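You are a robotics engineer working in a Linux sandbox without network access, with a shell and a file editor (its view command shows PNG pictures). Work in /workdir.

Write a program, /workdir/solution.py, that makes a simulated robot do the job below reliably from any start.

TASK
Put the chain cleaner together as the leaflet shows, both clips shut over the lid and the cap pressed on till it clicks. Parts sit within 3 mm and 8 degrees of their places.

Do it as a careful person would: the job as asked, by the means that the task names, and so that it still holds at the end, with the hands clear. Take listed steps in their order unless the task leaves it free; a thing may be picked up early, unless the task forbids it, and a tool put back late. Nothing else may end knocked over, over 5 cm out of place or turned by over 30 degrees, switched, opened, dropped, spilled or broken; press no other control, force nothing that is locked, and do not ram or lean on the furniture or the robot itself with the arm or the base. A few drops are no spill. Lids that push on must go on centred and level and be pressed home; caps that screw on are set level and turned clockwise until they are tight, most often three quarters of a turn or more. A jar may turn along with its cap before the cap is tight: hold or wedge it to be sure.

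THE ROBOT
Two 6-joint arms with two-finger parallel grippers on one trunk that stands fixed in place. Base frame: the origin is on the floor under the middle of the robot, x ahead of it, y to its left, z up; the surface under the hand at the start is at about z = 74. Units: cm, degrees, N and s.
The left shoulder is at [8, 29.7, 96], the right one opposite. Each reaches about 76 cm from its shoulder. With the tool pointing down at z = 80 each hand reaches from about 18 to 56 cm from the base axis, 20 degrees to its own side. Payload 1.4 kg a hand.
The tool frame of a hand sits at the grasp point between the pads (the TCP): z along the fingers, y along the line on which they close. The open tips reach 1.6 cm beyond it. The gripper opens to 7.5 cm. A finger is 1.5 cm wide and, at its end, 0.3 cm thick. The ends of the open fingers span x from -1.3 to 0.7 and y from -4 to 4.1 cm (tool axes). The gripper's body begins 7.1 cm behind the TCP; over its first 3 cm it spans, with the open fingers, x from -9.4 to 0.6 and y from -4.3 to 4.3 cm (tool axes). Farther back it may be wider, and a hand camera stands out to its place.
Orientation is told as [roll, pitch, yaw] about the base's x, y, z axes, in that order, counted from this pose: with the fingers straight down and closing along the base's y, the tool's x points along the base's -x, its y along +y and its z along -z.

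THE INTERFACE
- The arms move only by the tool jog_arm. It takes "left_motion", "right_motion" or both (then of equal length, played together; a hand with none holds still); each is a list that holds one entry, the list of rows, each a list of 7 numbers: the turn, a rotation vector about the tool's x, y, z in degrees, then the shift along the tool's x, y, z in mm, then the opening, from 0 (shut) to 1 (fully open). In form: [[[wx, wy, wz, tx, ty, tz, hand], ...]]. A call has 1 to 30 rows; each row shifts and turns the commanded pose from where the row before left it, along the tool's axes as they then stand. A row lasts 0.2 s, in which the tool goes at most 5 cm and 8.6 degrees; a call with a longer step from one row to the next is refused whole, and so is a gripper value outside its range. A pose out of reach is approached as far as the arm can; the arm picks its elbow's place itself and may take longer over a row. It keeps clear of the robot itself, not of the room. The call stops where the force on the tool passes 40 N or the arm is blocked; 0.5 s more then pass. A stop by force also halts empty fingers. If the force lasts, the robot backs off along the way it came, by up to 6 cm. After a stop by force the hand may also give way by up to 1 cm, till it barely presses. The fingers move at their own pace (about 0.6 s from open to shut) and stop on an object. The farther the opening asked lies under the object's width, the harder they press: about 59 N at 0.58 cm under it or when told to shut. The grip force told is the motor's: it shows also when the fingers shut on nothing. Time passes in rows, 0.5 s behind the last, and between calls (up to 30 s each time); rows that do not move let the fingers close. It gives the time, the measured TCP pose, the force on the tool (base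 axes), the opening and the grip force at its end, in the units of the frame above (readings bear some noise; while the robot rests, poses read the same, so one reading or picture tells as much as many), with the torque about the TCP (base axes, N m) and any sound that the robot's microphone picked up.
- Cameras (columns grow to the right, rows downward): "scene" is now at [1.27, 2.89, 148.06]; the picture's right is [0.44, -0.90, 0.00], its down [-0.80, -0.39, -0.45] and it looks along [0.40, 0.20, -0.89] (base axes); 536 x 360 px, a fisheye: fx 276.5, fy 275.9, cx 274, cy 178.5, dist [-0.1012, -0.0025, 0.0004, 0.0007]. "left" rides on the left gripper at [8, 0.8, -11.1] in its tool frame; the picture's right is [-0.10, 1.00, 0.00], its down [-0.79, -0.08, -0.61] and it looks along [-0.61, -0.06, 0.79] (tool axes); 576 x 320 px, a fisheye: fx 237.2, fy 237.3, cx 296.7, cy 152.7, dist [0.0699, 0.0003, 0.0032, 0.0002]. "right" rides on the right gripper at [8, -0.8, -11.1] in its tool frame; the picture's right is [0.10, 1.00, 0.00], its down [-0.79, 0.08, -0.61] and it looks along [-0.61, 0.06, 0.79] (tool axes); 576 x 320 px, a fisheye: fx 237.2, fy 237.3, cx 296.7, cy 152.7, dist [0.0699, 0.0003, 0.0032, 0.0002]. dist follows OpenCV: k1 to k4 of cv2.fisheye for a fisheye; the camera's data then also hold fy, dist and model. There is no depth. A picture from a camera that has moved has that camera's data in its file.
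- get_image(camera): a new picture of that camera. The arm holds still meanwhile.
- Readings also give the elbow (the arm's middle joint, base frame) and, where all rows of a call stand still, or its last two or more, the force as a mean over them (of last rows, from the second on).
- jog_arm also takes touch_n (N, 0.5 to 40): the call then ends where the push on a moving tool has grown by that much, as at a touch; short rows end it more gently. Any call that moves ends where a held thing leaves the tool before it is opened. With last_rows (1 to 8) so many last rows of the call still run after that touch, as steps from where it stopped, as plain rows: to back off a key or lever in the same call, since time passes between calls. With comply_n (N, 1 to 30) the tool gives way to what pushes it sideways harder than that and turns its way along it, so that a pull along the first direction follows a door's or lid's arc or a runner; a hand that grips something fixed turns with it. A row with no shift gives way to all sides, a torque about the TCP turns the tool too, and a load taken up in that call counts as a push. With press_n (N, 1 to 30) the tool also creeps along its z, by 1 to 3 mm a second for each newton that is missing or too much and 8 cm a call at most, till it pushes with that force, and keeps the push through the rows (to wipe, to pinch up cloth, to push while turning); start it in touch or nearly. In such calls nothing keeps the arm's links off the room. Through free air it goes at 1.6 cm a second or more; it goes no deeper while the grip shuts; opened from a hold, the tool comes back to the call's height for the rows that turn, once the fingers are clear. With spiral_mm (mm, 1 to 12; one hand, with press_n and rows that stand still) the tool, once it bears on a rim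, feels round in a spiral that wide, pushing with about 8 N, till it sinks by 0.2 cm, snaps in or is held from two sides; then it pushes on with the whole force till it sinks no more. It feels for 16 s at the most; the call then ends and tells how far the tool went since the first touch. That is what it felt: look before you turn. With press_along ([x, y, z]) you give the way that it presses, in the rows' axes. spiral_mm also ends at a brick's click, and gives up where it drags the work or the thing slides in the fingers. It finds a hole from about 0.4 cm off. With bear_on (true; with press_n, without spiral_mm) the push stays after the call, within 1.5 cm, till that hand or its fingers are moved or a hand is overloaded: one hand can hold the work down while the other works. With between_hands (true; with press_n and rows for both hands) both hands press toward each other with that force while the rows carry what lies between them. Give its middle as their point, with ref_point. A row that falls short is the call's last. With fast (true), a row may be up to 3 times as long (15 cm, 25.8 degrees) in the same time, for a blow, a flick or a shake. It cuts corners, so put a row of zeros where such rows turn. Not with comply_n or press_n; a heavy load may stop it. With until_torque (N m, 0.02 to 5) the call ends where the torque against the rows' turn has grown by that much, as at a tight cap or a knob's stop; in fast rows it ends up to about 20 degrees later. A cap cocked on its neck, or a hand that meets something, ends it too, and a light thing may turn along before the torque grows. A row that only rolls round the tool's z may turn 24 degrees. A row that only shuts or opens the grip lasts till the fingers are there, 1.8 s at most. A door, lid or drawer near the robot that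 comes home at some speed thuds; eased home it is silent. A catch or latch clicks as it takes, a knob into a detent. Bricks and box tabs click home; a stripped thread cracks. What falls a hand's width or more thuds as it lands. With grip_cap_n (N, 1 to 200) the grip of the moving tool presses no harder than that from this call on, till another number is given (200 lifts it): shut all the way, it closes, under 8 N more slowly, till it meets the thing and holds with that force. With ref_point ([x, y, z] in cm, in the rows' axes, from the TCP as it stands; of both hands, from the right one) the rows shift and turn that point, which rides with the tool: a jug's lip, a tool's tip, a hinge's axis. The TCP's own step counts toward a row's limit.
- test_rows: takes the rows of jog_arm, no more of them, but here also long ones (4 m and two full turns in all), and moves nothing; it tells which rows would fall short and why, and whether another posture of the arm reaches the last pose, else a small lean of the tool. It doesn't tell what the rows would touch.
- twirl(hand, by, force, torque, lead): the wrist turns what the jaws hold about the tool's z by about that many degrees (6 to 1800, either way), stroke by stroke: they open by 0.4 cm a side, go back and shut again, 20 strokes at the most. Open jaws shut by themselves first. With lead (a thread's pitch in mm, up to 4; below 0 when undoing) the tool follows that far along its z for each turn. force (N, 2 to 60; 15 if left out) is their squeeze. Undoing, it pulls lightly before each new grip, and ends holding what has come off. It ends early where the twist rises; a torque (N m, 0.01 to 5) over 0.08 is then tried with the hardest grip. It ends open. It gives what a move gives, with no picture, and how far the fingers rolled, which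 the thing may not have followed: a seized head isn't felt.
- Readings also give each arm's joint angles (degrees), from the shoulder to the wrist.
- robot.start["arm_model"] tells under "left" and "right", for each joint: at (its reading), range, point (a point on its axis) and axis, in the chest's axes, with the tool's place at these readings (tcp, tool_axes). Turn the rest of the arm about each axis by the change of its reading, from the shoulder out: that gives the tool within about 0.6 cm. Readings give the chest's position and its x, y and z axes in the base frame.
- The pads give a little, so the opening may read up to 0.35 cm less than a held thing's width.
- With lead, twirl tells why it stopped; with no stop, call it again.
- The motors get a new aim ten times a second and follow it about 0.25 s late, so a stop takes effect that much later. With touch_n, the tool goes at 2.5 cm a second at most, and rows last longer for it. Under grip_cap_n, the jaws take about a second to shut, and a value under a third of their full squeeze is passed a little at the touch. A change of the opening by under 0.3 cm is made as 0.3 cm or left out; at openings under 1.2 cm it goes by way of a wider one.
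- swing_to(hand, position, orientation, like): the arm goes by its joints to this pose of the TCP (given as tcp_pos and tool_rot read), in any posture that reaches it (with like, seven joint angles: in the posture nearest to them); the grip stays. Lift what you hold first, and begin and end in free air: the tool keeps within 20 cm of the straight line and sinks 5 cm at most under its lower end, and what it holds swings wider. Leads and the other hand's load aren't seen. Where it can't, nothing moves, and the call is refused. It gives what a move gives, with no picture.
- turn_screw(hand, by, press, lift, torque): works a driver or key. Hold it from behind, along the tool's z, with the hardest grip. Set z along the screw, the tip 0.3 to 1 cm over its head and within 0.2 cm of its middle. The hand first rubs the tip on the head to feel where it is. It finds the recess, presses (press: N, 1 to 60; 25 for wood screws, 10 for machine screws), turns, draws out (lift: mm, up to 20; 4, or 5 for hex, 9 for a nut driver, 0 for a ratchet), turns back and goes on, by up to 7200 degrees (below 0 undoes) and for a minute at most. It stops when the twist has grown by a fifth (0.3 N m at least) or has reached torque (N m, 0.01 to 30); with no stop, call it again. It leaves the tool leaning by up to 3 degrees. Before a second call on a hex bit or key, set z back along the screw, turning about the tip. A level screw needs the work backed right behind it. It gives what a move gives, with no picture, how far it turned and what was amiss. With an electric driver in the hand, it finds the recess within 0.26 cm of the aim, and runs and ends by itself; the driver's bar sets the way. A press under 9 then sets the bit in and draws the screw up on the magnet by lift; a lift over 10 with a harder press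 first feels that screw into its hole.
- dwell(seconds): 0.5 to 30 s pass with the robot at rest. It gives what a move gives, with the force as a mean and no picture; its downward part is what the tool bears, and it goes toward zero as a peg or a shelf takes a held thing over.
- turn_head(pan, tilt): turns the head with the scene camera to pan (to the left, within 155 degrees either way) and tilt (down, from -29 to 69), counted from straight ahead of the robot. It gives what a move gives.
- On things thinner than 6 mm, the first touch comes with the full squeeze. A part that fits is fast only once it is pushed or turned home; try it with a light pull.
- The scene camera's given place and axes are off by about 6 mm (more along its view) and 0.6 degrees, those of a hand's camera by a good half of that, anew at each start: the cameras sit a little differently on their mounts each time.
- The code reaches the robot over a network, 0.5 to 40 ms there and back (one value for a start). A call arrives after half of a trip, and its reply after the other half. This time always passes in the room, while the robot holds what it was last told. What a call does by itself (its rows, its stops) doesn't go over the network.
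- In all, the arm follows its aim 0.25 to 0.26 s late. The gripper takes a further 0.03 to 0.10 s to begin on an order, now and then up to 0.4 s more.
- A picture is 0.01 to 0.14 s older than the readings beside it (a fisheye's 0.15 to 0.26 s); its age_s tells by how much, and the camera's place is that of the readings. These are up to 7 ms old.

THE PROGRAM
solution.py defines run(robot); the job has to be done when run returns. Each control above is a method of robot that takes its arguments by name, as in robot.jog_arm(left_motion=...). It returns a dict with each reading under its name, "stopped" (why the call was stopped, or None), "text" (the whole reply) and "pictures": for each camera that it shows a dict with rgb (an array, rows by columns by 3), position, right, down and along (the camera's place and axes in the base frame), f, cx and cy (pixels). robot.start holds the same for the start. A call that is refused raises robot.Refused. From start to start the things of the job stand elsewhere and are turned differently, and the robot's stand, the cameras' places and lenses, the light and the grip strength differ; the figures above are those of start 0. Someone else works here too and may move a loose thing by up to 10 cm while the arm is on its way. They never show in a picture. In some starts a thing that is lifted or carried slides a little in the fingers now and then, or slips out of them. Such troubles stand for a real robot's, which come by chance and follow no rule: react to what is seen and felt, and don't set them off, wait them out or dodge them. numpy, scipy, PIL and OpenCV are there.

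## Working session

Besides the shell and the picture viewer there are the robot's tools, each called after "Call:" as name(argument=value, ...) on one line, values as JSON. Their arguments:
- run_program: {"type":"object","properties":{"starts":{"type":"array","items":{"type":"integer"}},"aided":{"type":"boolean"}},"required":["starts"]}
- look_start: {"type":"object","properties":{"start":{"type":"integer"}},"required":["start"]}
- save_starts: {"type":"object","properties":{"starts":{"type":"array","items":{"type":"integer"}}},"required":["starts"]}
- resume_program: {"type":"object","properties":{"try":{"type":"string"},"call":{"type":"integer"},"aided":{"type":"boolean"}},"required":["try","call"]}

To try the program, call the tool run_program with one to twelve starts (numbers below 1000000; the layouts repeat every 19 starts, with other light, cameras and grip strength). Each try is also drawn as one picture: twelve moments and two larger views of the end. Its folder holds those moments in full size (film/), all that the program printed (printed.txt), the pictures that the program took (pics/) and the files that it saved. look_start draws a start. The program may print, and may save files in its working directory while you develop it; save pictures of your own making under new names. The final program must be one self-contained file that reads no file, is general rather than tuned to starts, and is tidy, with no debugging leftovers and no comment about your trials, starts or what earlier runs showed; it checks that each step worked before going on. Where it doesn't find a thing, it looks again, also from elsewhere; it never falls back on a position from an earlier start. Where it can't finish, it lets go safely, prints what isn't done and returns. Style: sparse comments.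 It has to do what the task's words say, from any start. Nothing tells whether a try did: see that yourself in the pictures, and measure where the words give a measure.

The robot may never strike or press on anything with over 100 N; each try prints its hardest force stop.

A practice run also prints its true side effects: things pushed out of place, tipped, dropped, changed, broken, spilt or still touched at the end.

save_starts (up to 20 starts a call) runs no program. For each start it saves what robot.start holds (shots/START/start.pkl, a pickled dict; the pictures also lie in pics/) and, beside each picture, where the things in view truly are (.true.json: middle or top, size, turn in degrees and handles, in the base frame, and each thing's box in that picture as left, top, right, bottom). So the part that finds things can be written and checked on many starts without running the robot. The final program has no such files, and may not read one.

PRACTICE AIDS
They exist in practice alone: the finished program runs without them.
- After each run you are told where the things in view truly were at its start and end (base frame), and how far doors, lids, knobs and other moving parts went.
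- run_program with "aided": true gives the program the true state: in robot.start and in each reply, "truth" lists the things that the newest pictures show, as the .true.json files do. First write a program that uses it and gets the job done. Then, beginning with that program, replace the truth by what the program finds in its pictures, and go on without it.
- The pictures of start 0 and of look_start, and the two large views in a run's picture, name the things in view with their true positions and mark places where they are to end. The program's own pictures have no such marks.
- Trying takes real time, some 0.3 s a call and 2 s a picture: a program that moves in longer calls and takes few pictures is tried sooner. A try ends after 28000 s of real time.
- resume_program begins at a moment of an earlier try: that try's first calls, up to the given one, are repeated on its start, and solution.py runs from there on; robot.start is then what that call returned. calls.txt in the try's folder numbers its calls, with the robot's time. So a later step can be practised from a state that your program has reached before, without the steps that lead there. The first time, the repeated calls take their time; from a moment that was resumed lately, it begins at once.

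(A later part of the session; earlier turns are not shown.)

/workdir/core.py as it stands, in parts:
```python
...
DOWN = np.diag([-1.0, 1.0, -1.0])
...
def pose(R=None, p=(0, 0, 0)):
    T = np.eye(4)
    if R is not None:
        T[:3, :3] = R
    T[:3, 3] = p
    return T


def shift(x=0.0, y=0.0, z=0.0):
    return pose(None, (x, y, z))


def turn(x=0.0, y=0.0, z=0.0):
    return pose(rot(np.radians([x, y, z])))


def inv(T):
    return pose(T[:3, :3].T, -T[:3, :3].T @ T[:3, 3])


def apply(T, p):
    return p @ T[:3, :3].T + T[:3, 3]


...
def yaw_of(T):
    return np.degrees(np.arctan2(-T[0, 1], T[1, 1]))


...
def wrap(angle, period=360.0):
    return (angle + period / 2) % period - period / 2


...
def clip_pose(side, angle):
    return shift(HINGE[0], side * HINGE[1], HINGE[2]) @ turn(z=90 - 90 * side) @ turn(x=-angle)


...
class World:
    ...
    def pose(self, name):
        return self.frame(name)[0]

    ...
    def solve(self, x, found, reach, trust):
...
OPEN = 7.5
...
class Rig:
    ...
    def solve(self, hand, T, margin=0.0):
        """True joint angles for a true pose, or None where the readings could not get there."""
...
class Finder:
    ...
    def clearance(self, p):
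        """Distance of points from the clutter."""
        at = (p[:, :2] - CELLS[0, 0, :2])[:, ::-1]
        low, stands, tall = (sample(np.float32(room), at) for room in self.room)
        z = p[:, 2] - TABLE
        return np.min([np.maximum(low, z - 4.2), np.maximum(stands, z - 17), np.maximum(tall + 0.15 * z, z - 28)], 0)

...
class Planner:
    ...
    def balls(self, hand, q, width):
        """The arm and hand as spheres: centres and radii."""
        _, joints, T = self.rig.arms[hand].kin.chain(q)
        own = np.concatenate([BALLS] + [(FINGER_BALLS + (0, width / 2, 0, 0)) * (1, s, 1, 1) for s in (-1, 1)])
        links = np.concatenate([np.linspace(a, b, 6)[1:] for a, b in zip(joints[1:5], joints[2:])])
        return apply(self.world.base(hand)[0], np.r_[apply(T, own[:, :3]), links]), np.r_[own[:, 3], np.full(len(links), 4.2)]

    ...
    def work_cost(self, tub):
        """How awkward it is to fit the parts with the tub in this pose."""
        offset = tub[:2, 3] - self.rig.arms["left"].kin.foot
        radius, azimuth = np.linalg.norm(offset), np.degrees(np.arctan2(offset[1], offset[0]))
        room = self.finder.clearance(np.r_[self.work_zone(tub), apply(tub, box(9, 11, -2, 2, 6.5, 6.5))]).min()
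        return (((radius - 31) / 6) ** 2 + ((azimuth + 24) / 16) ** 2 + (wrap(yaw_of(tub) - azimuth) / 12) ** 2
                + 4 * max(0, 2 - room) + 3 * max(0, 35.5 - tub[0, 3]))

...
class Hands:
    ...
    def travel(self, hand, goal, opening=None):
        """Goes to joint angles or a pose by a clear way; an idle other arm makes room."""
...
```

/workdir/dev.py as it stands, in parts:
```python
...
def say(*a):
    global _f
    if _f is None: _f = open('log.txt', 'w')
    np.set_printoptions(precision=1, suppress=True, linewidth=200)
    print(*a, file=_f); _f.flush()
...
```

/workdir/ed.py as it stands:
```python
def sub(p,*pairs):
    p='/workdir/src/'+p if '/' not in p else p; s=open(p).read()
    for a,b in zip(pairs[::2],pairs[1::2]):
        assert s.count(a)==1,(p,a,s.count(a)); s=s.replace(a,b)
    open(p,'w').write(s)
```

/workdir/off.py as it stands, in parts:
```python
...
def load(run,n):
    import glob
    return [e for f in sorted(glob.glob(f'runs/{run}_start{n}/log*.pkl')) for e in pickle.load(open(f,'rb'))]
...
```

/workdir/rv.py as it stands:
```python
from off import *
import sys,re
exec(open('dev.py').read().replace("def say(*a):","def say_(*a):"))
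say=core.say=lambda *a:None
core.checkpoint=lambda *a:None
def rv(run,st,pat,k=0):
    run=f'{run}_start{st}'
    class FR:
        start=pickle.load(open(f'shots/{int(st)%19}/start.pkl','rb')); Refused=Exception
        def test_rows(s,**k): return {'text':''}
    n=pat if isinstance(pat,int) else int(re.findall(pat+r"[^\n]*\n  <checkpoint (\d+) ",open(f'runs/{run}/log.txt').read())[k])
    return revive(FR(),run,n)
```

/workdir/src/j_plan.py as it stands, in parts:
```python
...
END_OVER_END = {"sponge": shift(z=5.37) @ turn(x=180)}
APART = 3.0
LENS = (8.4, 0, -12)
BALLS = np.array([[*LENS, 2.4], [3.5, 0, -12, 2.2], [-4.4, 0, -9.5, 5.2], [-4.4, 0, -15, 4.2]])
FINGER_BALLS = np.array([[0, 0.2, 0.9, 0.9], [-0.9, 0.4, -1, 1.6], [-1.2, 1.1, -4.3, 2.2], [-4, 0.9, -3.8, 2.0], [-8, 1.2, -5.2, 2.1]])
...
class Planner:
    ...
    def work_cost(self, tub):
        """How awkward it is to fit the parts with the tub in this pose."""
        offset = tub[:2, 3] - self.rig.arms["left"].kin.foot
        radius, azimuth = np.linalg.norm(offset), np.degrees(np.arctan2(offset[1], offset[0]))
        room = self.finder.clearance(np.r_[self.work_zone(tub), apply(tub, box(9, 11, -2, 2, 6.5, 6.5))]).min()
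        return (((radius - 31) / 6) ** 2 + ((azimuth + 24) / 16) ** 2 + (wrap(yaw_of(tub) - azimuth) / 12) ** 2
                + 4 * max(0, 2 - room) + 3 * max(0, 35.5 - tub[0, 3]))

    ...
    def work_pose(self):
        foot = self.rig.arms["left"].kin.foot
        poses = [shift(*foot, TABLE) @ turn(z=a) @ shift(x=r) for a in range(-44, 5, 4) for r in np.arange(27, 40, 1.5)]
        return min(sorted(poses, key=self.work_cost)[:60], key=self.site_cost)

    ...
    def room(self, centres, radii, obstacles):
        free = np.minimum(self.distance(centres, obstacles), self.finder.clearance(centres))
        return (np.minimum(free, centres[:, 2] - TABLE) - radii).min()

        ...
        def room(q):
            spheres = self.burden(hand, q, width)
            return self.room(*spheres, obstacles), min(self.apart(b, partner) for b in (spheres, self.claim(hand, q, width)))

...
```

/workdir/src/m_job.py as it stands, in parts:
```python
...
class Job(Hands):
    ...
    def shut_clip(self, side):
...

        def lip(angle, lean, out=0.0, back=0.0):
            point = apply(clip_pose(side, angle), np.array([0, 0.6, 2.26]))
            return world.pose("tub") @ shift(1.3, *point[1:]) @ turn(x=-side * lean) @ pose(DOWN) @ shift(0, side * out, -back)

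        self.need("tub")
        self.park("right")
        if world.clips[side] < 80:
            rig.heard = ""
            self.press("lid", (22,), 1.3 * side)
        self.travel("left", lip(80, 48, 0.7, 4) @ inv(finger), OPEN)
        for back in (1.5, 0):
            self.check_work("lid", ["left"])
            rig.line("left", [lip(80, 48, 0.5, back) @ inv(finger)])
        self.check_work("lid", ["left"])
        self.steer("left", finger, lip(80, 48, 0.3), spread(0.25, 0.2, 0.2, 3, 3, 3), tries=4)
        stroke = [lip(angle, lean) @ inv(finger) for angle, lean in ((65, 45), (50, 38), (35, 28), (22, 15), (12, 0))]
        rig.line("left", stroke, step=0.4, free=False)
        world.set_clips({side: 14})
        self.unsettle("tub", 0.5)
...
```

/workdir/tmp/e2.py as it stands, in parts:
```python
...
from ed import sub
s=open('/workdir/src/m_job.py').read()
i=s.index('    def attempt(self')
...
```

View /workdir/tmp/s.png

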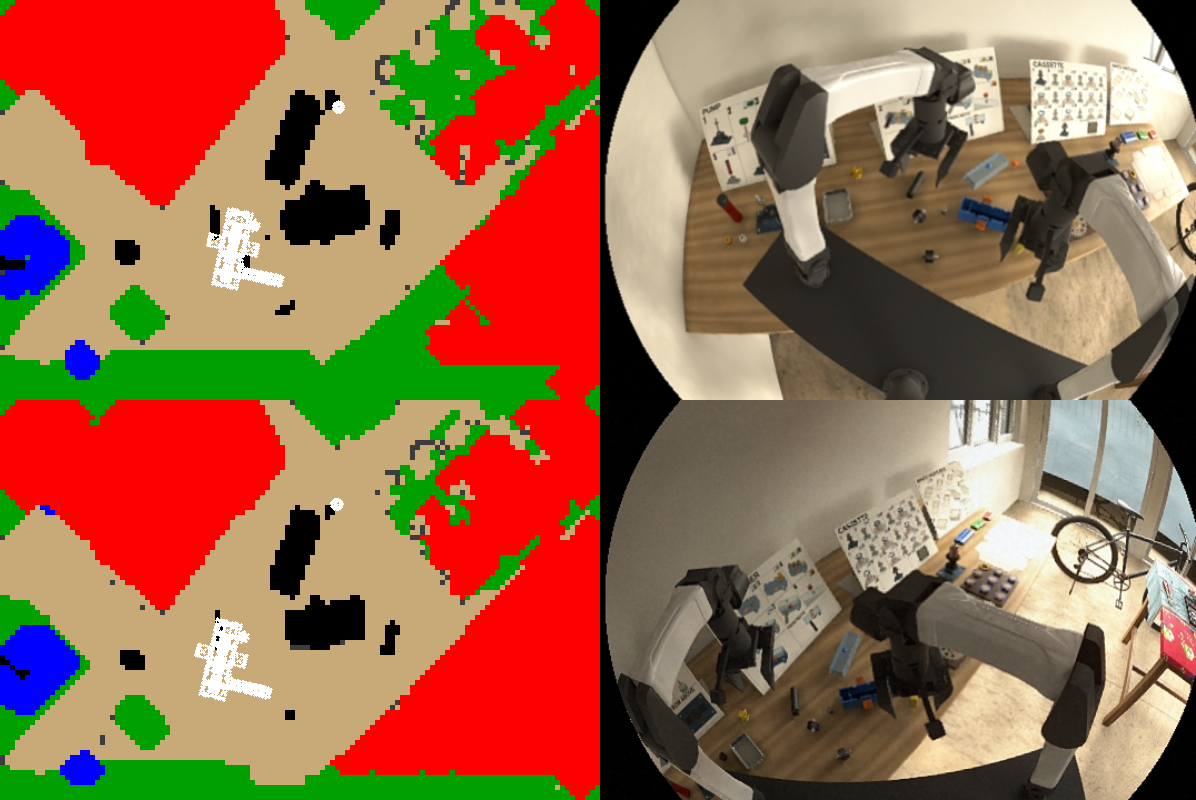

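```bash
cd /workdir && sed -n '555,590p' runs/041_start64/calls.txt | cut -c1-120; cat raw.py; ls runs/041_start64/pics | tail -30
```

```text
555 945.8 s get_image
556 946.5 s test_rows
557 946.6 s test_rows
558 946.7 s test_rows
559 946.9 s test_rows
560 953.6 s jog_arm
561 956.1 s jog_arm
562 956.4 s test_rows
563 956.6 s test_rows
564 962.2 s jog_arm
565 962.9 s swing_to
566 963.7 s swing_to
567 964.9 s jog_arm
568 965.6 s swing_to
569 966.4 s swing_to
570 967.7 s jog_arm
571 968.5 s swing_to
572 969.2 s swing_to
573 972.0 s jog_arm
574 973.3 s jog_arm
575 974.1 s swing_to
576 974.8 s swing_to
577 977.8 s jog_arm
578 977.9 s test_rows
579 978.2 s test_rows
580 984.8 s jog_arm
581 984.9 s test_rows
582 985.1 s test_rows
583 985.2 s test_rows
584 991.8 s jog_arm
585 993.0 s jog_arm
586 993.0 s get_image
587 995.7 s jog_arm
588 995.8 s get_image
589 998.2 s jog_arm
590 998.2 s get_image
from off import *
# raw.py run start scale calls... : whole pictures
run,n,sc=sys.argv[1],int(sys.argv[2]),float(sys.argv[3]); want=list(map(int,sys.argv[4:])); ims=[]
for e in load(run,n):
    if e[0]=='pic' and e[5] in want:
        im=cv2.resize((255*(e[2]['rgb'][...,::-1]/255.)**0.8).astype(np.uint8),(int(576*sc),int(320*sc)),interpolation=cv2.INTER_CUBIC)
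        if e[1]!='scene': im=cv2.rotate(im,cv2.ROTATE_180)
        im=np.ascontiguousarray(im); cv2.putText(im,f'{e[5]} {e[1]}',(2,12),0,.45,(0,0,255),1); ims.append(im)
k=max(1,int(1400/ims[0].shape[1]))
while len(ims)%k and len(ims)>k: ims.append(ims[0]*0)
cv2.imwrite('tmp/s.png',np.vstack([np.hstack(ims[i:i+k]) for i in range(0,len(ims),k)]))
707_left.json
707_left.png
709_left.json
709_left.png
718_left.json
718_left.png
719_right.json
719_right.png
721_left.json
721_left.png
722_right.json
722_right.png
726_left.json
726_left.png
727_right.json
727_right.png
729_left.json
729_left.png
730_right.json
730_right.png
733_left.json
733_left.png
734_right.json
734_right.png
738_left.json
738_left.png
739_right.json
739_right.png
761_scene.json
761_scene.png
```

```bash
cd /workdir && cat src/k_hands.py src/h_rig.py
```

```text
# ---------------------------------------------------------------- handling things

SQUEEZE = {"sponge": 12, "cap": 18, "handle": 55, "magnet": 45}
NUDGED = spread(0.25, 0.25, 0.005, 0.05, 0.05, 2)
GRIPPED = spread(0.08, 0.015, 0.08, 0.6, 1.5, 0.6)
SLID = spread(0.12, 0, 0.12, 0, 2.5, 0)
SWUNG = spread(0.08, 0, 0.08, 0, 6, 0)
SUBSETS = [[j for j in range(6) if n >> j & 1] for n in range(1, 64)]


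class Hands:
    def __init__(self, robot):
        self.rig = Rig(robot)
        self.world, self.things = self.rig.world, self.rig.world.things
        self.finder = Finder(self.world)
        self.planner = Planner(self.rig, self.finder)
        self.picture, self.facing = None, 0.0

    def held(self, hand):
        return next((name for name, thing in self.things.items() if thing.parent == hand), None)

    def unsettle(self, name, scale=1.0):
        """Allows for a thing having moved, in the ways that it can."""
        thing = self.things[name]
        if thing.parent in HANDS:
            self.world.loosen(name, scale * (SWUNG if name == "handle" else SLID), thing.pads)
        elif thing.parent is None:
            self.world.loosen(name, scale * NUDGED, pose(thing.T[:3, :3].T))
        else:
            self.world.loosen(name, scale * spread(0.1, 0.1, 0.12, 2, 2, 2))

    def unsettle_arm(self, hand):
        self.world.fade(("play", hand), np.ones(6), 2 * PLAY)

    def reshape(self, picture, names):
        """The sponge is as narrow as the grip makes it; the paddle shows its blades from the side."""
        world, sponge, paddle = self.world, self.things["sponge"], self.things["paddle"]
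        sponge.shape(MODELS["sponge"])
        if sponge.parent in HANDS:
            across = "y" if abs(sponge.T[1, 1]) > 0.7 else "x"
            sponge.shape(sponge_model(**{across: min(1.76, self.rig.arms[sponge.parent].width / 2 + 0.02)}))
        if "paddle" in names:
            T, camera, blades = world.pose("paddle"), world.camera(picture)[0], MODELS["blades"][0]
            if abs(unit(apply(inv(T), camera[:3, 3]))[1]) > 0.6:
                others = [b for b in world.bodies() if b[0] != "paddle"]
                phase = max(range(0, 36, 3), key=lambda a: world.match(picture, camera, [(None, blades, T @ turn(y=a), None)], others, 3)[0])
                paddle.solids = [(blades, turn(y=phase))]

    def swing_of(self, picture, name):
        """The pose, swung about the pads, in which a held thing fits the picture best."""
        world, thing = self.world, self.things[name]
        hand, camera, others = world.pose(thing.parent), world.camera(picture)[0], [b for b in world.bodies() if b[0] != name]
        return max((thing.T @ thing.pads @ turn(y=a) @ inv(thing.pads) for a in range(-56, 57, 7)),
                   key=lambda T: world.match(picture, camera, [(None, thing.solids[0][0], hand @ T, None)], others, 3)[0])

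    def retries(self, picture, name):
        """Under which shares of its edges a thing is sought anew, and from which poses."""
        thing = self.things[name]
        if thing.parent == picture.camera:
            yield 0.45 if name == "magnet" else 0.9, lambda: thing.T
            yield 0.35, lambda: thing.gripped
            if name in ("sponge", "handle"):
                yield 0.68, lambda: self.swing_of(picture, name)
        elif not (name == "magnet" and thing.parent in HANDS):  # from the side, its glints pass for edges
            yield 0.55, lambda: thing.T

    def see(self, hand, *names):
        """Takes a picture and updates the things from it. Tells for each whether it was there (None: out of view)."""
        world, names = self.world, [name for name in names if self.things[name].T is not None]
        self.picture = picture = self.rig.look(hand)
        self.reshape(picture, names)
        x, P, share = world.fit(picture, [hand] + names)
        for name in names:
            thing = self.things[name]
            own = thing.parent == hand
            for limit, guess in self.retries(picture, name):
                if share[name] is not None and share[name] < limit and (own or world.bare_share(picture, name) > 0.25):
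                    before = world.P.copy(), thing.T
                    thing.T = guess()
                    self.unsettle(name, 3)
                    if not own:
                        self.unsettle_arm(hand)
                    again = world.fit(picture, [hand] + names)
                    if (again[2][name] or 0) > max(share[name] + 0.1, 0.48):
                        say("      MOVED", name, round(share[name], 2), limit)  #D
                        x, P, share = again
                    else:
                        world.P, thing.T = before
        there = {name: None if share[name] is None else bool(share[name] > 0.28) for name in names}
        if False in there.values():
            x, P, _ = world.fit(picture, [hand] + [name for name in names if there[name]])
        world.accept(x, P)
        report(self, hand, share)  #D
        self.things["paddle"].shape(MODELS["paddle"])
        if there.get("tub") and self.things["tub"].parent is None:
            self.check_facing(picture)
        return there

    def check_facing(self, picture):
        self.facing = min(1.0, self.facing + self.world.facing(picture))
        if self.facing < -0.4:
            self.facing = 0.4
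            self.world.hand_over("tub", None, turn(z=180))
            raise Moved("the tub stands the other way round")

    def in_view(self, name):
        T = inv(self.world.camera(self.picture)[0]) @ self.world.pose(name)
        return self.picture.shows(self.picture.project(apply(T, self.things[name].cloud())), 8).all()

    def travel(self, hand, goal, opening=None):
        """Goes to joint angles or a pose by a clear way; an idle other arm makes room."""
        q = goal if goal.ndim == 1 else self.rig.solve(hand, goal, -7)
        if q is None:
            raise Failed(f"the {hand} hand cannot reach there")
        idle = self.held(other(hand)) is None and np.abs(self.rig.joints(other(hand)) - PARK).max() > 5
        path, apart, hindrance = self.planner.route(hand, q, opening, 0.1 if idle else 1)
        if apart < APART and idle:
            self.park(other(hand))
            path, _, hindrance = self.planner.route(hand, q, opening, 1)
        if hindrance == "arm":
            raise Failed("the other arm is in the way")
        self.rig.follow(hand, path, opening)

    def park(self, hand):
        if np.abs(self.rig.joints(hand) - PARK).max() > 5:
            self.rig.follow(hand, self.planner.route(hand, PARK, None, 1)[0])

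    def separate(self):
        """Draws the arms apart where they have come too near each other."""
        rig, planner = self.rig, self.planner
        for hand in sorted(HANDS, key=lambda h: -self.world.pose(h)[2, 3]):
            partner, ways = planner.claim(other(hand)), []
            if planner.apart(planner.claim(hand), partner) > APART:
                return
            for x, y in np.mgrid[-4:5:4, -4:5:4].reshape(2, -1).T:
                q = rig.solve(hand, shift(x, y, 3) @ self.world.pose(hand))
                if q is not None and rig.hindrance(hand, rig.joint_path(hand, [q]), rig.arms[hand].width) is None:
                    room = planner.room(*planner.balls(hand, q, rig.arms[hand].width), planner.obstacles(hand))
                    ways.append((planner.apart(planner.claim(hand, q), partner) + 3 * min(0, room), q))
            if ways and (self.world.pose(hand)[2, 3] > TABLE + 9 or self.held(hand) is None):
                rig.follow(hand, rig.joint_path(hand, [max(ways, key=lambda w: w[0])[1]]))

    def lift(self, hand, height):
        """Raises the hand, drawing it in where it is at the end of its reach."""
        T = self.world.pose(hand)
        inward = unit(self.rig.arms[hand].kin.foot - T[:2, 3])
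        goals = [shift(*inward * d, height) @ T for d in (0, 0.5, 1.5, 3, -2)]
        self.rig.line(hand, [next((G for G in goals if self.rig.solve(hand, G) is not None), goals[0])])

    def miss(self, hand, local, goal, tolerance, arc):
        """Error of a frame on the tool from its goal and what each joint does to it, both in tolerances.
        With arc, it is the error that would remain after the shoulder alone has set the height."""
        T, axes = self.world.pose(hand) @ local, np.kron(np.eye(2), goal[:3, :3].T)
        error = axes @ np.r_[goal[:3, 3] - T[:3, 3], rotvec(goal[:3, :3] @ T[:3, :3].T)]
        J = axes @ self.rig.arms[hand].kin.jacobian(self.rig.joints(hand), apply(inv(self.world.base(hand)[0]), T[:3, 3]))
        M = np.eye(6)
        M[:2, 2] = -arc * J[:2, 1] / J[2, 1]
        return M @ error / tolerance, M @ J / tolerance[:, None]

    def steer(self, hand, local, goal, tolerance, arc=False, tries=8):
        """Joints stop with some scatter, so few are moved at a time, again and again till the error is small."""
        for n in range(tries):
            error, J = self.miss(hand, local, goal, tolerance, arc)
            self.steered = n  #D
            if np.abs(error).max() < 1:
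                break
            best = (-np.inf, None)
            for joints in SUBSETS:
                A, step = J[:, joints], np.zeros(6)
                step[joints] = np.linalg.solve(A.T @ A + 0.05 * np.eye(len(joints)), A.T @ error)
                rest, scatter = np.abs(error - J @ step), np.sqrt((A * A).sum(1) * 0.16 ** 2 + 0.02)
                chance = np.log(special.ndtr((1 - rest) / scatter) - special.ndtr((-1 - rest) / scatter) + 1e-12).sum()
                best = max(best, (chance - 0.1 * rest @ rest, step), key=lambda t: t[0])
            self.rig.follow(hand, [self.rig.joints(hand) + best[1] / max(1, np.abs(best[1]).max() / 2.5)], least=0.02)
        return np.abs(self.miss(hand, local, goal, tolerance, arc)[0])

    def confirm(self, hand, name, anew=False):
        """Makes sure that a loose thing still lies where it was."""
        before = self.world.pose(name)
        near = [n for n, t in self.things.items() if n != name and t.T is not None and t.parent is None
                and np.linalg.norm(t.T[:2, 3] - before[:2, 3]) < (24 if n == "tub" else 12)]
        for n in near + [name]:
            self.unsettle(n, 0.1)
        for n, there in self.see(hand, name, *near).items():
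            if there is False and (n == name or self.in_view(n)) and not self.finder.identify(self.picture, n):
                self.lose(n)
        if anew:
            self.finder.identify(self.picture, name)
        moved = inv(before) @ self.world.pose(name)
        if np.linalg.norm(moved[:3, 3]) > 2 or moved[2, 2] < 0.9 or PERIOD.get(self.things[name].kind, 1) and moved[0, 0] < 0.94:
            raise Moved(f"the {name} has moved")

    def lose(self, name):
        thing = self.things[name]
        say("    LOST", name)  #D
        if thing.T is not None:
            thing.last, thing.sought = self.world.pose(name)[:3, 3], 0
        thing.T = thing.parent = None
        thing.rests[1:] = FALLEN.get(thing.kind, [])

    def take(self, name, pick):
        hand, rig, world, thing = pick.hand, self.rig, self.world, self.things[name]

        def goal(up=0.0):
            return shift(z=up) @ world.pose(name) @ pick.symmetry @ pick.grip

        self.park(other(hand))
        self.travel(hand, goal(4), pick.opening)
        self.confirm(hand, name, anew=name == "handle" and thing.parent is None)
        rig.line(hand, [goal(1.8)])
        self.confirm(hand, name)
        self.steer(hand, np.eye(4), goal(1.8), spread(0.25, 0.2, 0.4, 2.5, 3, 3), tries=3)
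        rig.line(hand, [goal()])
        self.confirm(hand, name)
        self.steer(hand, shift(z=1.1), goal() @ shift(z=1.1), spread(0.13, 0.12, 0.11, 1.2, 2, 2), tries=6)
        rig.grip(hand, 0, SQUEEZE.get(thing.kind, 22))
        width = rig.arms[hand].width
        say("    took", name, "width", width, rig.reply[hand + "_grasp_force"])  #D
        skew = wrap(yaw_of(pick.grip) - 90, 180)
        if name == "sponge" and 3 < abs(skew) < 70 and 0.8 < width < 1.8:  # it has turned its narrow way between the pads
            pick = Pick(0, hand, pick.symmetry @ turn(z=skew), turn(z=-skew) @ pick.grip, 2.0)
        if not -(2.2 if name == "sponge" else 0.55) < width - pick.width < 0.35:
            rig.grip(hand, pick.opening)
            self.unsettle(name, 2)
            raise Failed(f"the {name} is not in the fingers")
        world.hand_over(name, hand, pick.symmetry)
        thing.pads, thing.width = pick.grip @ shift(z=1.1), pick.width
        pads = thing.T @ thing.pads
        squared = pose(rot(np.cross(pads[:3, 1], (0, 1, 0))) @ pads[:3, :3], pads[:3, 3] * (1, 0, 1))
        thing.gripped = squared @ inv(thing.pads)
        world.put(name, hand, thing.gripped, np.zeros(6))
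        world.loosen(name, GRIPPED, thing.pads)
        self.see(hand, name)
        self.lift(hand, 3)
        self.check_grip(hand, name)

    def let_go(self, hand, name, gap):
        """Opens the fingers till they are clear of a thing by the gap."""
        opening = min(OPEN, self.things[name].width + 2 * gap)
        for _ in range(5):
            with suppress(Stopped):
                self.rig.grip(hand, opening)
                if self.rig.arms[hand].width > opening - 0.25:
                    return
                say("    WEDGED", self.rig.arms[hand].width)  #D
                self.rig.grip(hand, self.rig.arms[hand].width - 0.35)
                self.lift(hand, 0.3)

    def check_grip(self, hand, name, *others):
        self.unsettle(name, 0.07)
        there = self.see(hand, name, *others)
        if self.rig.arms[hand].width < 0.6:
            raise Failed(f"the {name} has slipped")
        return there

    def put_down(self, hand, name, goal):
        rig, world, thing = self.rig, self.world, self.things[name]
        self.park(other(hand))
        self.travel(hand, shift(z=3) @ goal @ inv(thing.T))
        self.check_grip(hand, name)
        rig.line(hand, [shift(z=0.7) @ goal @ inv(thing.T)])
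        self.steer(hand, thing.T, shift(z=0.5) @ goal, spread(0.4, 0.4, 0.3, 1.5, 1.5, 3), tries=4)
        rig.line(hand, [shift(z=TABLE - 0.12 - apply(world.pose(name), thing.cloud())[:, 2].min()) @ world.pose(hand)], free=False)
        T = world.pose(name)
        say("    set down", round(apply(T, thing.cloud())[:, 2].min() - TABLE, 2), round(tilt_of(T), 1))  #D
        if apply(T, thing.cloud())[:, 2].min() > TABLE + 0.7:
            self.finder.block(apply(T, thing.cloud()))
            raise Failed(f"something lies under the {name}")
        self.let_go(hand, name, 0.75)
        world.put(name, None, thing.on_table(*T[:2, 3], yaw_of(T)), 2 * NUDGED)
        self.lift(hand, 4)
        self.confirm(hand, name)


# ---------------------------------------------------------------- moving and looking

PARK = np.array([-45, -5, 100, 85, 90, 0.0])
OPEN = 7.5
# How far each joint trails its command, moving down (row 0) and up (row 1) in angle.
LAG = np.array([[-0.45, -1.9, -1.0, -1.3, -1.0, -0.8], [0.45, 1.4, 0.9, 1.0, 1.0, 0.8]])
STIFFNESS = np.array([80, 80, 80, 10, 10, 10.0])  # N m / rad


class Stopped(Failed):
    """A move ended early."""


class Arm:
    def __init__(self, start, hand):
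        self.kin = Kinematics(start, hand)
        self.q = self.kin.read(start, hand)
        self.aim, self.width, self.opening = self.q.copy(), start[hand + "_gripper_width"], OPEN
        self.lag, self.adrift = LAG.copy(), False


def between(A, B, step=1.0, angle=4.0):
    r, d = rotvec(A[:3, :3].T @ B[:3, :3]), B[:3, 3] - A[:3, 3]
    n = int(max(np.linalg.norm(d) / step, np.degrees(np.linalg.norm(r)) / angle)) + 1
    return [pose(A[:3, :3] @ rot(r * t), A[:3, 3] + d * t) for t in np.arange(1, n + 1) / n]


def rows_through(poses, opening):
    steps = [inv(a) @ b for a, b in zip(poses, poses[1:])]
    return [[*map(float, np.r_[np.degrees(rotvec(s[:3, :3])), 10 * s[:3, 3]]), opening / OPEN] for s in steps]


class Rig:
    def __init__(self, robot):
        self.robot = robot
        self.arms = {hand: Arm(robot.start, hand) for hand in HANDS}
        self.world = World(self.arms)
        self.reply, self.still, self.heard = robot.start, True, ""
        for camera, data in robot.start["pictures"].items():
            self.world.picture(camera, data)

    def note(self, reply):
        self.reply = reply
        self.heard += " ".join(line for line in reply["text"].split("\n") if line.startswith("heard"))
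        for hand, arm in self.arms.items():
            q = arm.kin.read(reply, hand)
            self.world.arm_moved(hand, np.maximum(np.abs(q - arm.q) - 0.06, 0), 0)
            arm.q, arm.width = q, reply[hand + "_gripper_width"]

    def reset_command(self, hand):
        """After a stop the arm's command is unknown. A swing to where it stands makes it known again."""
        arm, q = self.arms[hand], self.arms[hand].q
        position, orientation, like = (list(self.reply[hand + key]) for key in ("_tcp_pos", "_tool_rot", "_joint angles"))
        try:
            self.note(self.robot.swing_to(hand=hand, position=position, orientation=orientation, like=like))
            arm.aim, arm.adrift = q, False
        except self.robot.Refused:
            arm.adrift = True

    def send(self, hand, aims, opening=None, pause=0, **options):
        """Plays joint commands as rows of tool steps."""
        arm = self.arms[hand]
        if arm.adrift:
            self.reset_command(hand)
        arm.opening = arm.opening if opening is None else float(np.clip(opening, 0, OPEN))
        aims = np.clip([arm.aim] + list(aims), arm.kin.low + 0.7, arm.kin.high - 0.7)
        poses = [arm.kin.forward(arm.aim)]
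        for aim in aims[1:]:
            poses += between(poses[-1], arm.kin.forward(aim), 4.5, 8)
        rows = rows_through(poses + poses[-1:] * pause, arm.opening)
        self.world.arm_moved(hand, 0, np.abs(np.diff(aims, axis=0)).sum(0))
        before, arm.aim, self.still = arm.aim, aims[-1], pause >= 2
        for i in range(0, len(rows), 30):
            try:
                self.note(self.robot.jog_arm(**{hand + "_motion": [rows[i:i + 30]]}, **options))
            except self.robot.Refused as reason:
                arm.aim, arm.adrift = (before, arm.adrift) if i == 0 else (arm.q.copy(), True)
                raise Stopped(f"a move of the {hand} arm was refused: {reason}")
            if self.reply["stopped"] or "out of reach" in self.reply["text"]:
                arm.aim, arm.adrift, self.still = arm.q.copy(), True, False
                raise Stopped(f"the {hand} arm stopped: {self.reply['stopped'] or 'out of reach'}")

    def joints(self, hand):
        """True joint angles as far as they are known."""
        arm = self.arms[hand]
        return arm.q + self.world.joint_error(hand, arm.q, arm.aim - arm.q)

    def solve(self, hand, T, margin=0.0):
        """True joint angles for a true pose, or None where the readings could not get there."""
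        kin = self.arms[hand].kin
        q = kin.inverse(inv(self.world.base(hand)[0]) @ T, -12)
        if q is None:
            return None
        read = q - self.world.joint_error(hand, q, np.zeros(6))
        free = (read > kin.low + 1.5 + margin) & (read < kin.high - 1.5 - margin)
        return q if free.all() and 23 + 2 * margin < read[2] < 168 - margin and read[0] < 80 - margin else None

    def hindrance(self, hand, path, opening):
        """Asks what would stop the arm along a path: nothing, the other arm or something else."""
        arm = self.arms[hand]
        path = [path[i] for i in np.unique(np.linspace(0, len(path) - 1, 29).round().astype(int))]
        aims = [arm.aim] + [q - self.world.joint_error(hand, q, np.zeros(6)) + (0.5, 0, 1.5, 0, 0, 0) for q in path]
        try:
            reply = self.robot.test_rows(**{hand + "_motion": [rows_through([arm.kin.forward(q) for q in aims], opening)]})
        except self.robot.Refused:
            return "refused"
        return None if "fall short" not in reply["text"] else "arm" if "the other arm" in reply["text"] else "body"

    def follow(self, hand, path, opening=None, free=True, least=0.1, **options):
        """Leads the true joints along a path. Each command runs ahead by the joint's friction, and
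        comes back at the end, so that the joint does not creep on."""
        arm = self.arms[hand]
        at, aim, aims = self.joints(hand), arm.aim.copy(), []
        way, moved = np.zeros(6, int), np.zeros(6, bool)

        def command(q, lag):
            return q - self.world.joint_error(hand, q, lag) + lag

        for q in path:
            go = np.abs(q - at) > least
            way, at, moved = np.where(go, q > at, way), np.where(go, q, at), moved | go
            aim = np.where(go, command(at, arm.lag[way, np.arange(6)]), aim)
            aims.append(aim)
        self.send(hand, aims + [aim] * 3 + [np.where(moved, command(at, arm.lag.mean(0)), aim)], opening, 1, **options)
        self.still = True
        if free:
            arm.lag[way, np.arange(6)] += 0.25 * moved * np.clip(at - self.joints(hand), -0.6, 0.6)
            arm.lag = np.clip(arm.lag, LAG - 0.9, LAG + 0.9)

    def bear_down(self, hand, force, local):
        """Pushes straight down with a point on the tool, by commanding the joints past where they are."""
        arm = self.arms[hand]
        point = apply(arm.kin.forward(arm.q), np.array(local))
        give = np.degrees(arm.kin.jacobian(arm.q, point)[2] * -force * 1.8 / np.pi / STIFFNESS)
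        aim = arm.q + give + arm.lag.mean(0) + np.clip(give, -1, 1) * (arm.lag[1] - arm.lag[0]) / 2
        self.send(hand, np.linspace(arm.aim, aim, 5)[1:], pause=4)

    def straight(self, hand, poses, step):
        """Joint angles along straight lines through the poses."""
        poses, goals = poses[:1], poses[1:]
        for goal in goals:
            poses += between(poses[-1], goal, step, 4 * step)
        path = [self.solve(hand, T, -1) for T in poses[1:]]
        if path[-1] is None:
            raise Failed(f"the {hand} hand cannot reach there")
        return [q for q in path if q is not None]

    def line(self, hand, goals, step=0.8, **options):
        self.follow(hand, self.straight(hand, [self.world.pose(hand)] + goals, step), **options)

    def tool_at(self, hand, q):
        return self.world.base(hand)[0] @ self.arms[hand].kin.forward(q)

    def joint_path(self, hand, goals, ease=0.5):
        """Joint angles, a row apart, from goal to goal."""
        kin, path = self.arms[hand].kin, [self.joints(hand)]
        for goal in goals:
            start = path[-1]
            n = int(1.3 * max(len(between(kin.forward(start), kin.forward(goal), 3.0, 7)), np.abs(goal - start).max() / 7)) + 1
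            t = np.arange(1, n + 1) / n
            path += list(start + np.outer(t - ease * np.sin(2 * np.pi * t) / (2 * np.pi), goal - start))
        return path[1:]

    def grip(self, hand, opening, force=None):
        options = {} if force is None else {"grip_cap_n": force}
        self.send(hand, [], opening, pause=4 if force is None else 8, **options)

    def turn_head(self, pan, tilt):
        self.note(self.robot.turn_head(pan=pan, tilt=tilt))
        self.still = False

    def look(self, camera):
        if not self.still:
            self.note(self.robot.dwell(seconds=0.5))
            self.still = True
        return self.world.picture(camera, self.robot.get_image(camera=camera)["pictures"][camera])
```

```bash
cd /workdir && export OMP_NUM_THREADS=1 OPENBLAS_NUM_THREADS=1 && python3 - <<'E'
import json,glob,cv2,numpy as np
for s in range(19):
    t=json.load(open(f'shots/{s}/pics/000_scene.true.json'))['things']
    print(s,[(x['name'][:14],x['centre'],x['size'],x['yaw'],x.get('tilt')) for x in t if 'size' in x and x['foot_top_z'][1]>82 and x['centre'][0]<80 and -30<x['centre'][1]<65])
a=cv2.imread('runs/041_start64/film/09_908s.png'); print(a.shape)
E
```

```text
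0 []
1 [('leaflet', [61.1, 41.4, 87.3], [42.0, 19.3, 26.5], -42.0, 0)]
2 []
3 []
4 []
5 []
6 []
7 [('leaflet', [68.3, 32.2, 87.3], [42.0, 19.3, 26.5], -37.0, 0)]
8 []
9 []
10 [('leaflet', [64.8, 40.6, 87.3], [42.0, 19.3, 26.5], -43.0, 0)]
11 []
12 []
13 []
14 []
15 []
16 []
17 []
18 []
(400, 640, 3)
```

View /workdir/runs/041_start64/film/09_908s.png

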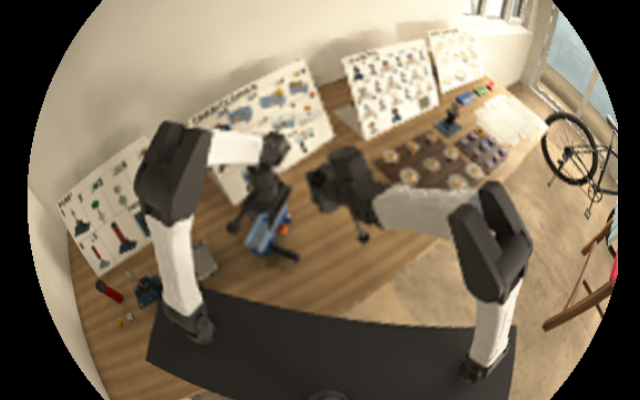

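```bash
cd /workdir && export OMP_NUM_THREADS=1 OPENBLAS_NUM_THREADS=1 && cat > t64.py <<'E'
from rv import *
np.set_printoptions(precision=1,suppress=True,linewidth=200)
import glob
def lean_pose(tub,side,angle,lean,pitch,out=0.,back=0.):
    point = apply(clip_pose(side, angle), np.array([0, 0.6, 2.26]))
    return tub @ shift(1.3, *point[1:]) @ turn(x=-side * lean) @ turn(y=-pitch) @ pose(DOWN) @ shift(0, side * out, -back) @ inv(shift(0, side * OPEN / 2, 1.1))
if __name__=='__main__':
  for run,sts in (('041',[45,58,60,61,63,64,65,66,67,68,69]),('038',[26])):
    for st in sts:
        try: job=rv(run,st,r"STEP shut_clip \(1")
        except Exception as e: print(st,e); continue
        tub=job.world.pose('tub'); out=[]
        for side in (1,-1):
            for pitch in (-15,0,10,20,30):
                q=job.rig.solve('left',lean_pose(tub,side,80,48,pitch,0.5))
                if q is None: out.append(np.nan); continue
                c,r=job.planner.balls('left',q,7.5)
                out.append((job.finder.clearance(c)-r).min())
                if st==64: print(side,pitch,q,apply(inv(tub),c[[23,28,33]]).ravel())
        print(st,st%19,tub[:2,3],round(yaw_of(tub)),np.array(out), round(job.planner.work_cost(tub),1))
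E
python3 t64.py; grep -n "def clip_pose" -A4 src/*.py; cat src/c_models.py
```

```text
45 7 [38.4 15.6] -24 [nan 1.2 2.  2.6 3.7 nan 7.3 7.6 7.5 7. ] 0.6
58 1 [35.6 19.4] -22 [ nan  2.7  2.6  3.4  3.8 -0.1 -0.2  0.5  1.3  1.9] 0.1
60 3 [35.4 19.4] -20 [nan 7.1 7.4 7.6 6.  nan 7.7 6.6 5.3 3.8] 0.2
61 4 [39. 23.] -14 [ nan 11.1  9.8  9.4  8.4  nan  7.4  6.9  5.5  4.5] 0.8
63 6 [35.2 19.1] -20 [nan 5.7 4.9 4.6 4.9 nan 7.8 6.7 5.3 3.8] 1.0
1 0 [ -9.6  57.9  75.4  70.   46.8 -31. ] [ 8.3 17.1 24.3  9.1 17.4 16.   5.7 13.4 15.1]
1 10 [-11.7  49.1  90.9  52.8  42.8 -25. ] [ 3.9 17.1 25.   6.1 18.  17.   3.2 13.8 15.5]
1 20 [-13.7  41.4 105.5  33.9  39.4 -17.2] [-0.6 16.4 25.2  2.9 18.1 17.8  0.6 13.9 15.5]
1 30 [-15.3  35.1 119.6  12.4  37.1  -7.4] [-5.3 15.1 24.6 -0.4 17.7 18.3 -2.  13.6 15.3]
-1 0 [ 33.9  57.3  76.6  68.9 133.5  30.2] [  8.3 -17.1  24.3   9.1 -17.4  16.    5.7 -13.4  15.1]
-1 10 [ 36.   48.5  92.1  51.5 137.5  24. ] [  3.9 -17.   25.1   6.1 -17.9  17.    3.2 -13.8  15.5]
-1 20 [ 37.9  40.8 106.7  32.4 140.7  16. ] [ -0.8 -16.3  25.2   2.9 -18.   17.8   0.6 -13.9  15.6]
-1 30 [ 39.4  34.6 120.7  10.7 142.8   6. ] [ -5.5 -15.1  24.5  -0.3 -17.6  18.4  -2.  -13.6  15.3]
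64 7 [39.7 23.1] -12 [ nan -5.6 -2.6  0.6  1.1  nan  8.7  6.8  5.3  4.3] 0.9
65 8 [35.8 19.4] -22 [ nan 12.5 10.   7.8  5.8  nan  7.   6.6  5.3  3.8] 0.1
66 9 [36.6 14. ] -29 [nan 8.  7.9 6.2 4.1 nan 7.8 6.7 5.3 3.8] 0.4
67 10 [34.8 19.2] -23 [nan 5.4 5.7 5.5 3.9 nan 7.3 6.5 5.2 3.7] 2.1
68 11 [35.4 19.5] -21 [nan 5.4 4.7 4.5 4.5 8.9 7.7 6.6 5.3 3.8] 0.3
69 12 [35.9 16.7] -25 [ nan -0.7 -0.6  0.   0.2  nan  7.7  6.6  5.3  4.4] 0.1
26 7 [37.6 25.4] -14 [ nan -2.5 -0.4  0.1  1.6 10.7 10.4  8.2  6.3  5.1] 1.2
src/g_world.py:19:def clip_pose(side, angle):
src/g_world.py-20-    return shift(HINGE[0], side * HINGE[1], HINGE[2]) @ turn(z=90 - 90 * side) @ turn(x=-angle)
src/g_world.py-21-
src/g_world.py-22-
src/g_world.py-23-class Thing:


# The tub's x points to the sponge's end; the cup and the handle's slot are on its -y wall.
RIM = 4.8
NOTCHES = (-5.0, -1.1, 2.8)
CUP = (5.5, -3.27)
SLOT = -4.2
HINGE = (0.8, 2.7, 3.4)


def tub_model():
    pieces = [box(-7.5, 7.5, -2.2, 2.2, 0, 0.3), box(4.68, 5.02, -2.1, 2.1, 0, 3.6)] + tube(0.87, 1.16, 1.38, (*CUP, 0))
    xs = [-7.5] + [x + s * 0.37 for x in NOTCHES for s in (-1, 1)] + [7.5]
    for s in (-1, 1):
        pieces += [box(-7.5, 7.5, s * 1.9, s * 2.2, 0, 3.8), box(s * 7.2, s * 7.5, -2.2, 2.2, 0, 3.71),
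                   box(SLOT + s * 0.95, SLOT + s * 1.25, -2.98, -2.1, 0, 2.52),
                   box(SLOT + s * 0.5, SLOT + s * 1.25, -2.98, -2.7, 0, 2.52)]
        pieces += [box(xs[i], xs[i + 1], s * 1.9, s * 2.2, 3.7, RIM) for i in (0, 2, 4, 6)]
        for k in (-1, 1):
            pieces += [box(s * 7.2, s * 7.5, k * 0.74, k * 2.2, 3.6, RIM),
                       box(HINGE[0] + s * 1.17, HINGE[0] + s * 1.44, k * 2.1, k * 2.82, 3.15, 3.6)]
    return [Solid("blue", pieces)]


def finger_model(side):
    def plate(*outline):
        return np.array([[x, side * y, z] for x, z in outline
                         for y in (np.interp(z, (-5.5, 1.6), (0.34, -0.03)), np.interp(z, (-5.5, -1, 1.6), (2.62, 0.79, 0.33)))])

    pieces = [plate((0.55, 1.6), (-0.53, 1.6), (-3.09, -1), (0.575, -1)), plate((0.575, -1), (-3.09, -1), (-9.4, -5.5), (0.62, -5.5)),
              plate((-5, -2), (-9.6, -3.8), (-9.6, -5.5), (-5, -5.5)), box(-9.6, 0.6, side * 0.34, side * 2.62, -7, -5.5)]
    return [Solid("grey", pieces, keep=lambda p: (p[:, 2] > -5.2) & (p[:, 0] > -3.7))]


def drum(radius, half):
    return lathe([(radius, -half), (radius, half)], axis=1, n=24 if radius > 1 else 16)


def sponge_model(x=0.94, y=1.76):
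    return [Solid("yellow", [box(-x, x, -y, y, 0.03, 5.34)])]


AXLE = [drum(0.44, 1.85), drum(0.29, 2.17)]
MODELS = {
    "tub": tub_model(),
    "tub hull": [Solid(None, [box(-7.8, 7.8, -2.5, 2.5, -0.2, RIM + 0.3)])],
    "clip": [Solid("orange", [box(-1.17, 1.17, -0.17, 0.12, -0.16, 2.26), box(-1.17, 1.17, -0.49, 0.6, 2.0, 2.26)],
                   keep=lambda p: np.abs(p[:, 0]) < 1.15)],
    "brush": [Solid("black", [drum(1.64, 0.88)]), Solid("pale", AXLE + [drum(0.75, 0.98)])],
    "paddle": [Solid("yellow", AXLE + [drum(1.64, 0.89)])],
    "blades": [Solid("yellow", AXLE + [drum(0.72, 0.95)] + [apply(turn(y=a), box(-1.66, 1.66, -0.9, 0.9, -0.11, 0.11))
                                                           for a in range(0, 180, 36)])],
    "sponge": sponge_model(),
    "magnet": [Solid("steel", [lathe([(0.79, 2.05), (0.72, 2.19)])]), Solid("mirror", [lathe([(0.78, 0.02), (0.78, 2.05)])])],
    "cap": [Solid("orange", [lathe([(1.06, 0), (1.06, 1.15), (1.0, 1.26)])])],
    "handle": [Solid("gloss", [lathe([(0.79, -4.45), (1.11, -3.86), (1.0, 3.27), (0.76, 3.56)], (0, 0, 1.1), 1),
                               box(-0.43, 0.43, 3.3, 4.2, 0.13, 2.16), box(-0.85, 0.85, 4.13, 4.46, 0.13, 2.26)])],
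    "lid": [Solid("clear", [box(-7.8, 7.8, s * 0.7, s * 2.48, 0, 1.08) for s in (-1, 1)] + [box(-7.5, 7.5, -2.19, 2.19, 0.9, 2.81)]),
            Solid("blue", [lathe([(0.65, 2.8), (0.65, 3.66)])])],
    "finger+": finger_model(1),
    "finger-": finger_model(-1),
    "palm": [Solid(None, [box(-9.6, 0.9, -4.5, 4.5, -9, -6), lathe([(3.2, -9), (3.2, -24)], (-4.4, 0, 0), n=10)])],
}
```

```bash
cd /workdir && cp -r src src_041 && python3 - <<'E'
from ed import sub
sub('src/j_plan.py','''APART = 3.0
''','''APART = 3.0
WRISTS = np.array([(8.7, y, z) for y in (-17.3, 17.3) for z in (16, 24)])  # over the tub, while the hand leans for a clip
''','''        return (((radius - 31) / 6) ** 2 + ((azimuth + 24) / 16) ** 2 + (wrap(yaw_of(tub) - azimuth) / 12) ** 2
                + 4 * max(0, 2 - room) + 3 * max(0, 35.5 - tub[0, 3]))''','''        wrist_room = self.finder.clearance(apply(tub, WRISTS)).min()
        return (((radius - 31) / 6) ** 2 + ((azimuth + 24) / 16) ** 2 + (wrap(yaw_of(tub) - azimuth) / 12) ** 2
                + 4 * max(0, 2 - room) + 0.8 * max(0, 5.5 - wrist_room) + 3 * max(0, 35.5 - tub[0, 3]))''')
sub('src/m_job.py','''        def lip(angle, lean, out=0.0, back=0.0):
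            point = apply(clip_pose(side, angle), np.array([0, 0.6, 2.26]))
            return world.pose("tub") @ shift(1.3, *point[1:]) @ turn(x=-side * lean) @ pose(DOWN) @ shift(0, side * out, -back)
''','''        def lip(angle, lean, out=0.0, back=0.0):
            point, slant = apply(clip_pose(side, angle), np.array([0, 0.6, 2.26])), turn(x=-side * lean) @ turn(y=-pitch * lean)
            return world.pose("tub") @ shift(1.3, *point[1:]) @ slant @ pose(DOWN) @ shift(0, side * out, -back)
''','''        self.travel("left", lip(80, 48, 0.7, 4) @ inv(finger), OPEN)
''','''        rooms = {}
        for pitch in (0, 0.2, 0.4, 0.6):  # tilting the hand as well draws the wrist away from what stands behind
            q = rig.solve("left", lip(80, 48, 0.5) @ inv(finger))
            rooms[pitch] = -np.inf if q is None else min(0.5, self.planner.room(*self.planner.balls("left", q, OPEN), [])) - pitch
        pitch = max(rooms, key=rooms.get)
        say("    pitch", rooms)  #D
        self.travel("left", lip(80, 48, 0.7, 4) @ inv(finger), OPEN)
''')
E
./build.sh; export OMP_NUM_THREADS=1 OPENBLAS_NUM_THREADS=1; cat > t65.py <<'E'
from t64 import *
for run,sts in (('041',[45,58,60,61,63,64,65,66,67,68,69]),('040',range(46,58)),('038',[26])):
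    for st in sts:
        try: job=rv(run,st,r"STEP fit \('sponge")
        except Exception as e: print(st,e); continue
        out=[]
        for tub in (job.world.pose('tub'),job.planner.work_pose()):
            r=[job.planner.room(*job.planner.balls('left',job.rig.solve('left',lean_pose(tub,side,80,48,0,0.5),-10),7.5),[]) for side in (1,-1)]
            out+=[tub[:2,3],round(yaw_of(tub)),np.array(r),round(job.planner.work_cost(tub),1),'|']
        print(st,st%19,*out)
E
python3 t65.py
```

```text
45 7 [38.4 15.6] -24 [1.2 1.9] 0.6 | [36.1 16.6] -24 [1.9 1.9] 0.1 |
58 1 [35.2 19.5] -20 [1.9 1.9] 1.0 | [35.6 19.2] -20 [1.9 1.9] 0.1 |
60 3 [35.4 19.4] -21 [1.9 1.9] 0.3 | [35.6 19.2] -20 [1.9 1.9] 0.1 |
61 4 [39.  23.2] -12 [1.9 1.9] 0.8 | [35.6 19.2] -20 [1.9 1.9] 0.1 |
63 6 [35.2 19.4] -20 [1.9 1.9] 1.0 | [35.6 19.2] -20 [1.9 1.9] 0.1 |
64 7 [39.6 23.1] -11 [-5.2  1.9] 5.9 | [37.2 25.6] -8 [-0.1  1.9] 1.6 |
65 8 [35.8 19.4] -19 [1.9 1.9] 0.1 | [35.6 19.2] -20 [1.9 1.9] 0.1 |
66 9 [36.4 13.9] -28 [1.9 1.9] 0.4 | [36.4 13.8] -28 [1.9 1.9] 0.4 |
67 10 [34.9 19.5] -20 [1.9 1.9] 1.7 | [35.6 19.2] -20 [1.9 1.9] 0.1 |
68 11 [35.3 19.4] -20 [1.9 1.9] 0.6 | [35.6 19.2] -20 [1.9 1.9] 0.1 |
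69 12 [35.9 16.8] -24 [-0.8  1.9] 0.1 | [36.2 16.6] -24 [-0.8  1.9] 0.1 |
46 [Errno 2] No such file or directory: 'runs/040_start46/log.txt'
47 [Errno 2] No such file or directory: 'runs/040_start47/log.txt'
48 10 [35.7 19.1] -20 [1.9 1.9] 0.1 | [35.6 19.2] -20 [1.9 1.9] 0.1 |
49 [Errno 2] No such file or directory: 'runs/040_start49/log.txt'
50 [Errno 2] No such file or directory: 'runs/040_start50/log.txt'
51 13 [35.8 19.2] -20 [1.9 1.9] 0.1 | [35.6 19.2] -20 [1.9 1.9] 0.1 |
52 14 [40.2 25.5] -8 [1.9 1.9] 1.4 | [40.2 14.7] -24 [1.9 1.9] 1.2 |
53 15 [35.1 19.3] -20 [1.9 1.9] 1.4 | [35.6 19.2] -20 [1.9 1.9] 0.1 |
54 16 [36.6 11.2] -31 [1.9 1.9] 0.9 | [36.1 16.6] -24 [1.9 1.9] 0.1 |
55 17 [37.1 16. ] -24 [1.9 1.9] 0.3 | [37.5 16. ] -24 [1.9 1.9] 0.3 |
56 18 [35.3 19.1] -20 [1.9 1.9] 0.6 | [35.6 19.2] -20 [1.9 1.9] 0.1 |
57 0 [35.5 19.3] -21 [1.9 1.9] 0.1 | [35.6 19.2] -20 [1.9 1.9] 0.1 |
26 7 [36.9 25.6] -9 [-0.1  1.9] 1.5 | [37.2 25.6] -8 [-0.3  1.9] 1.6 |
```

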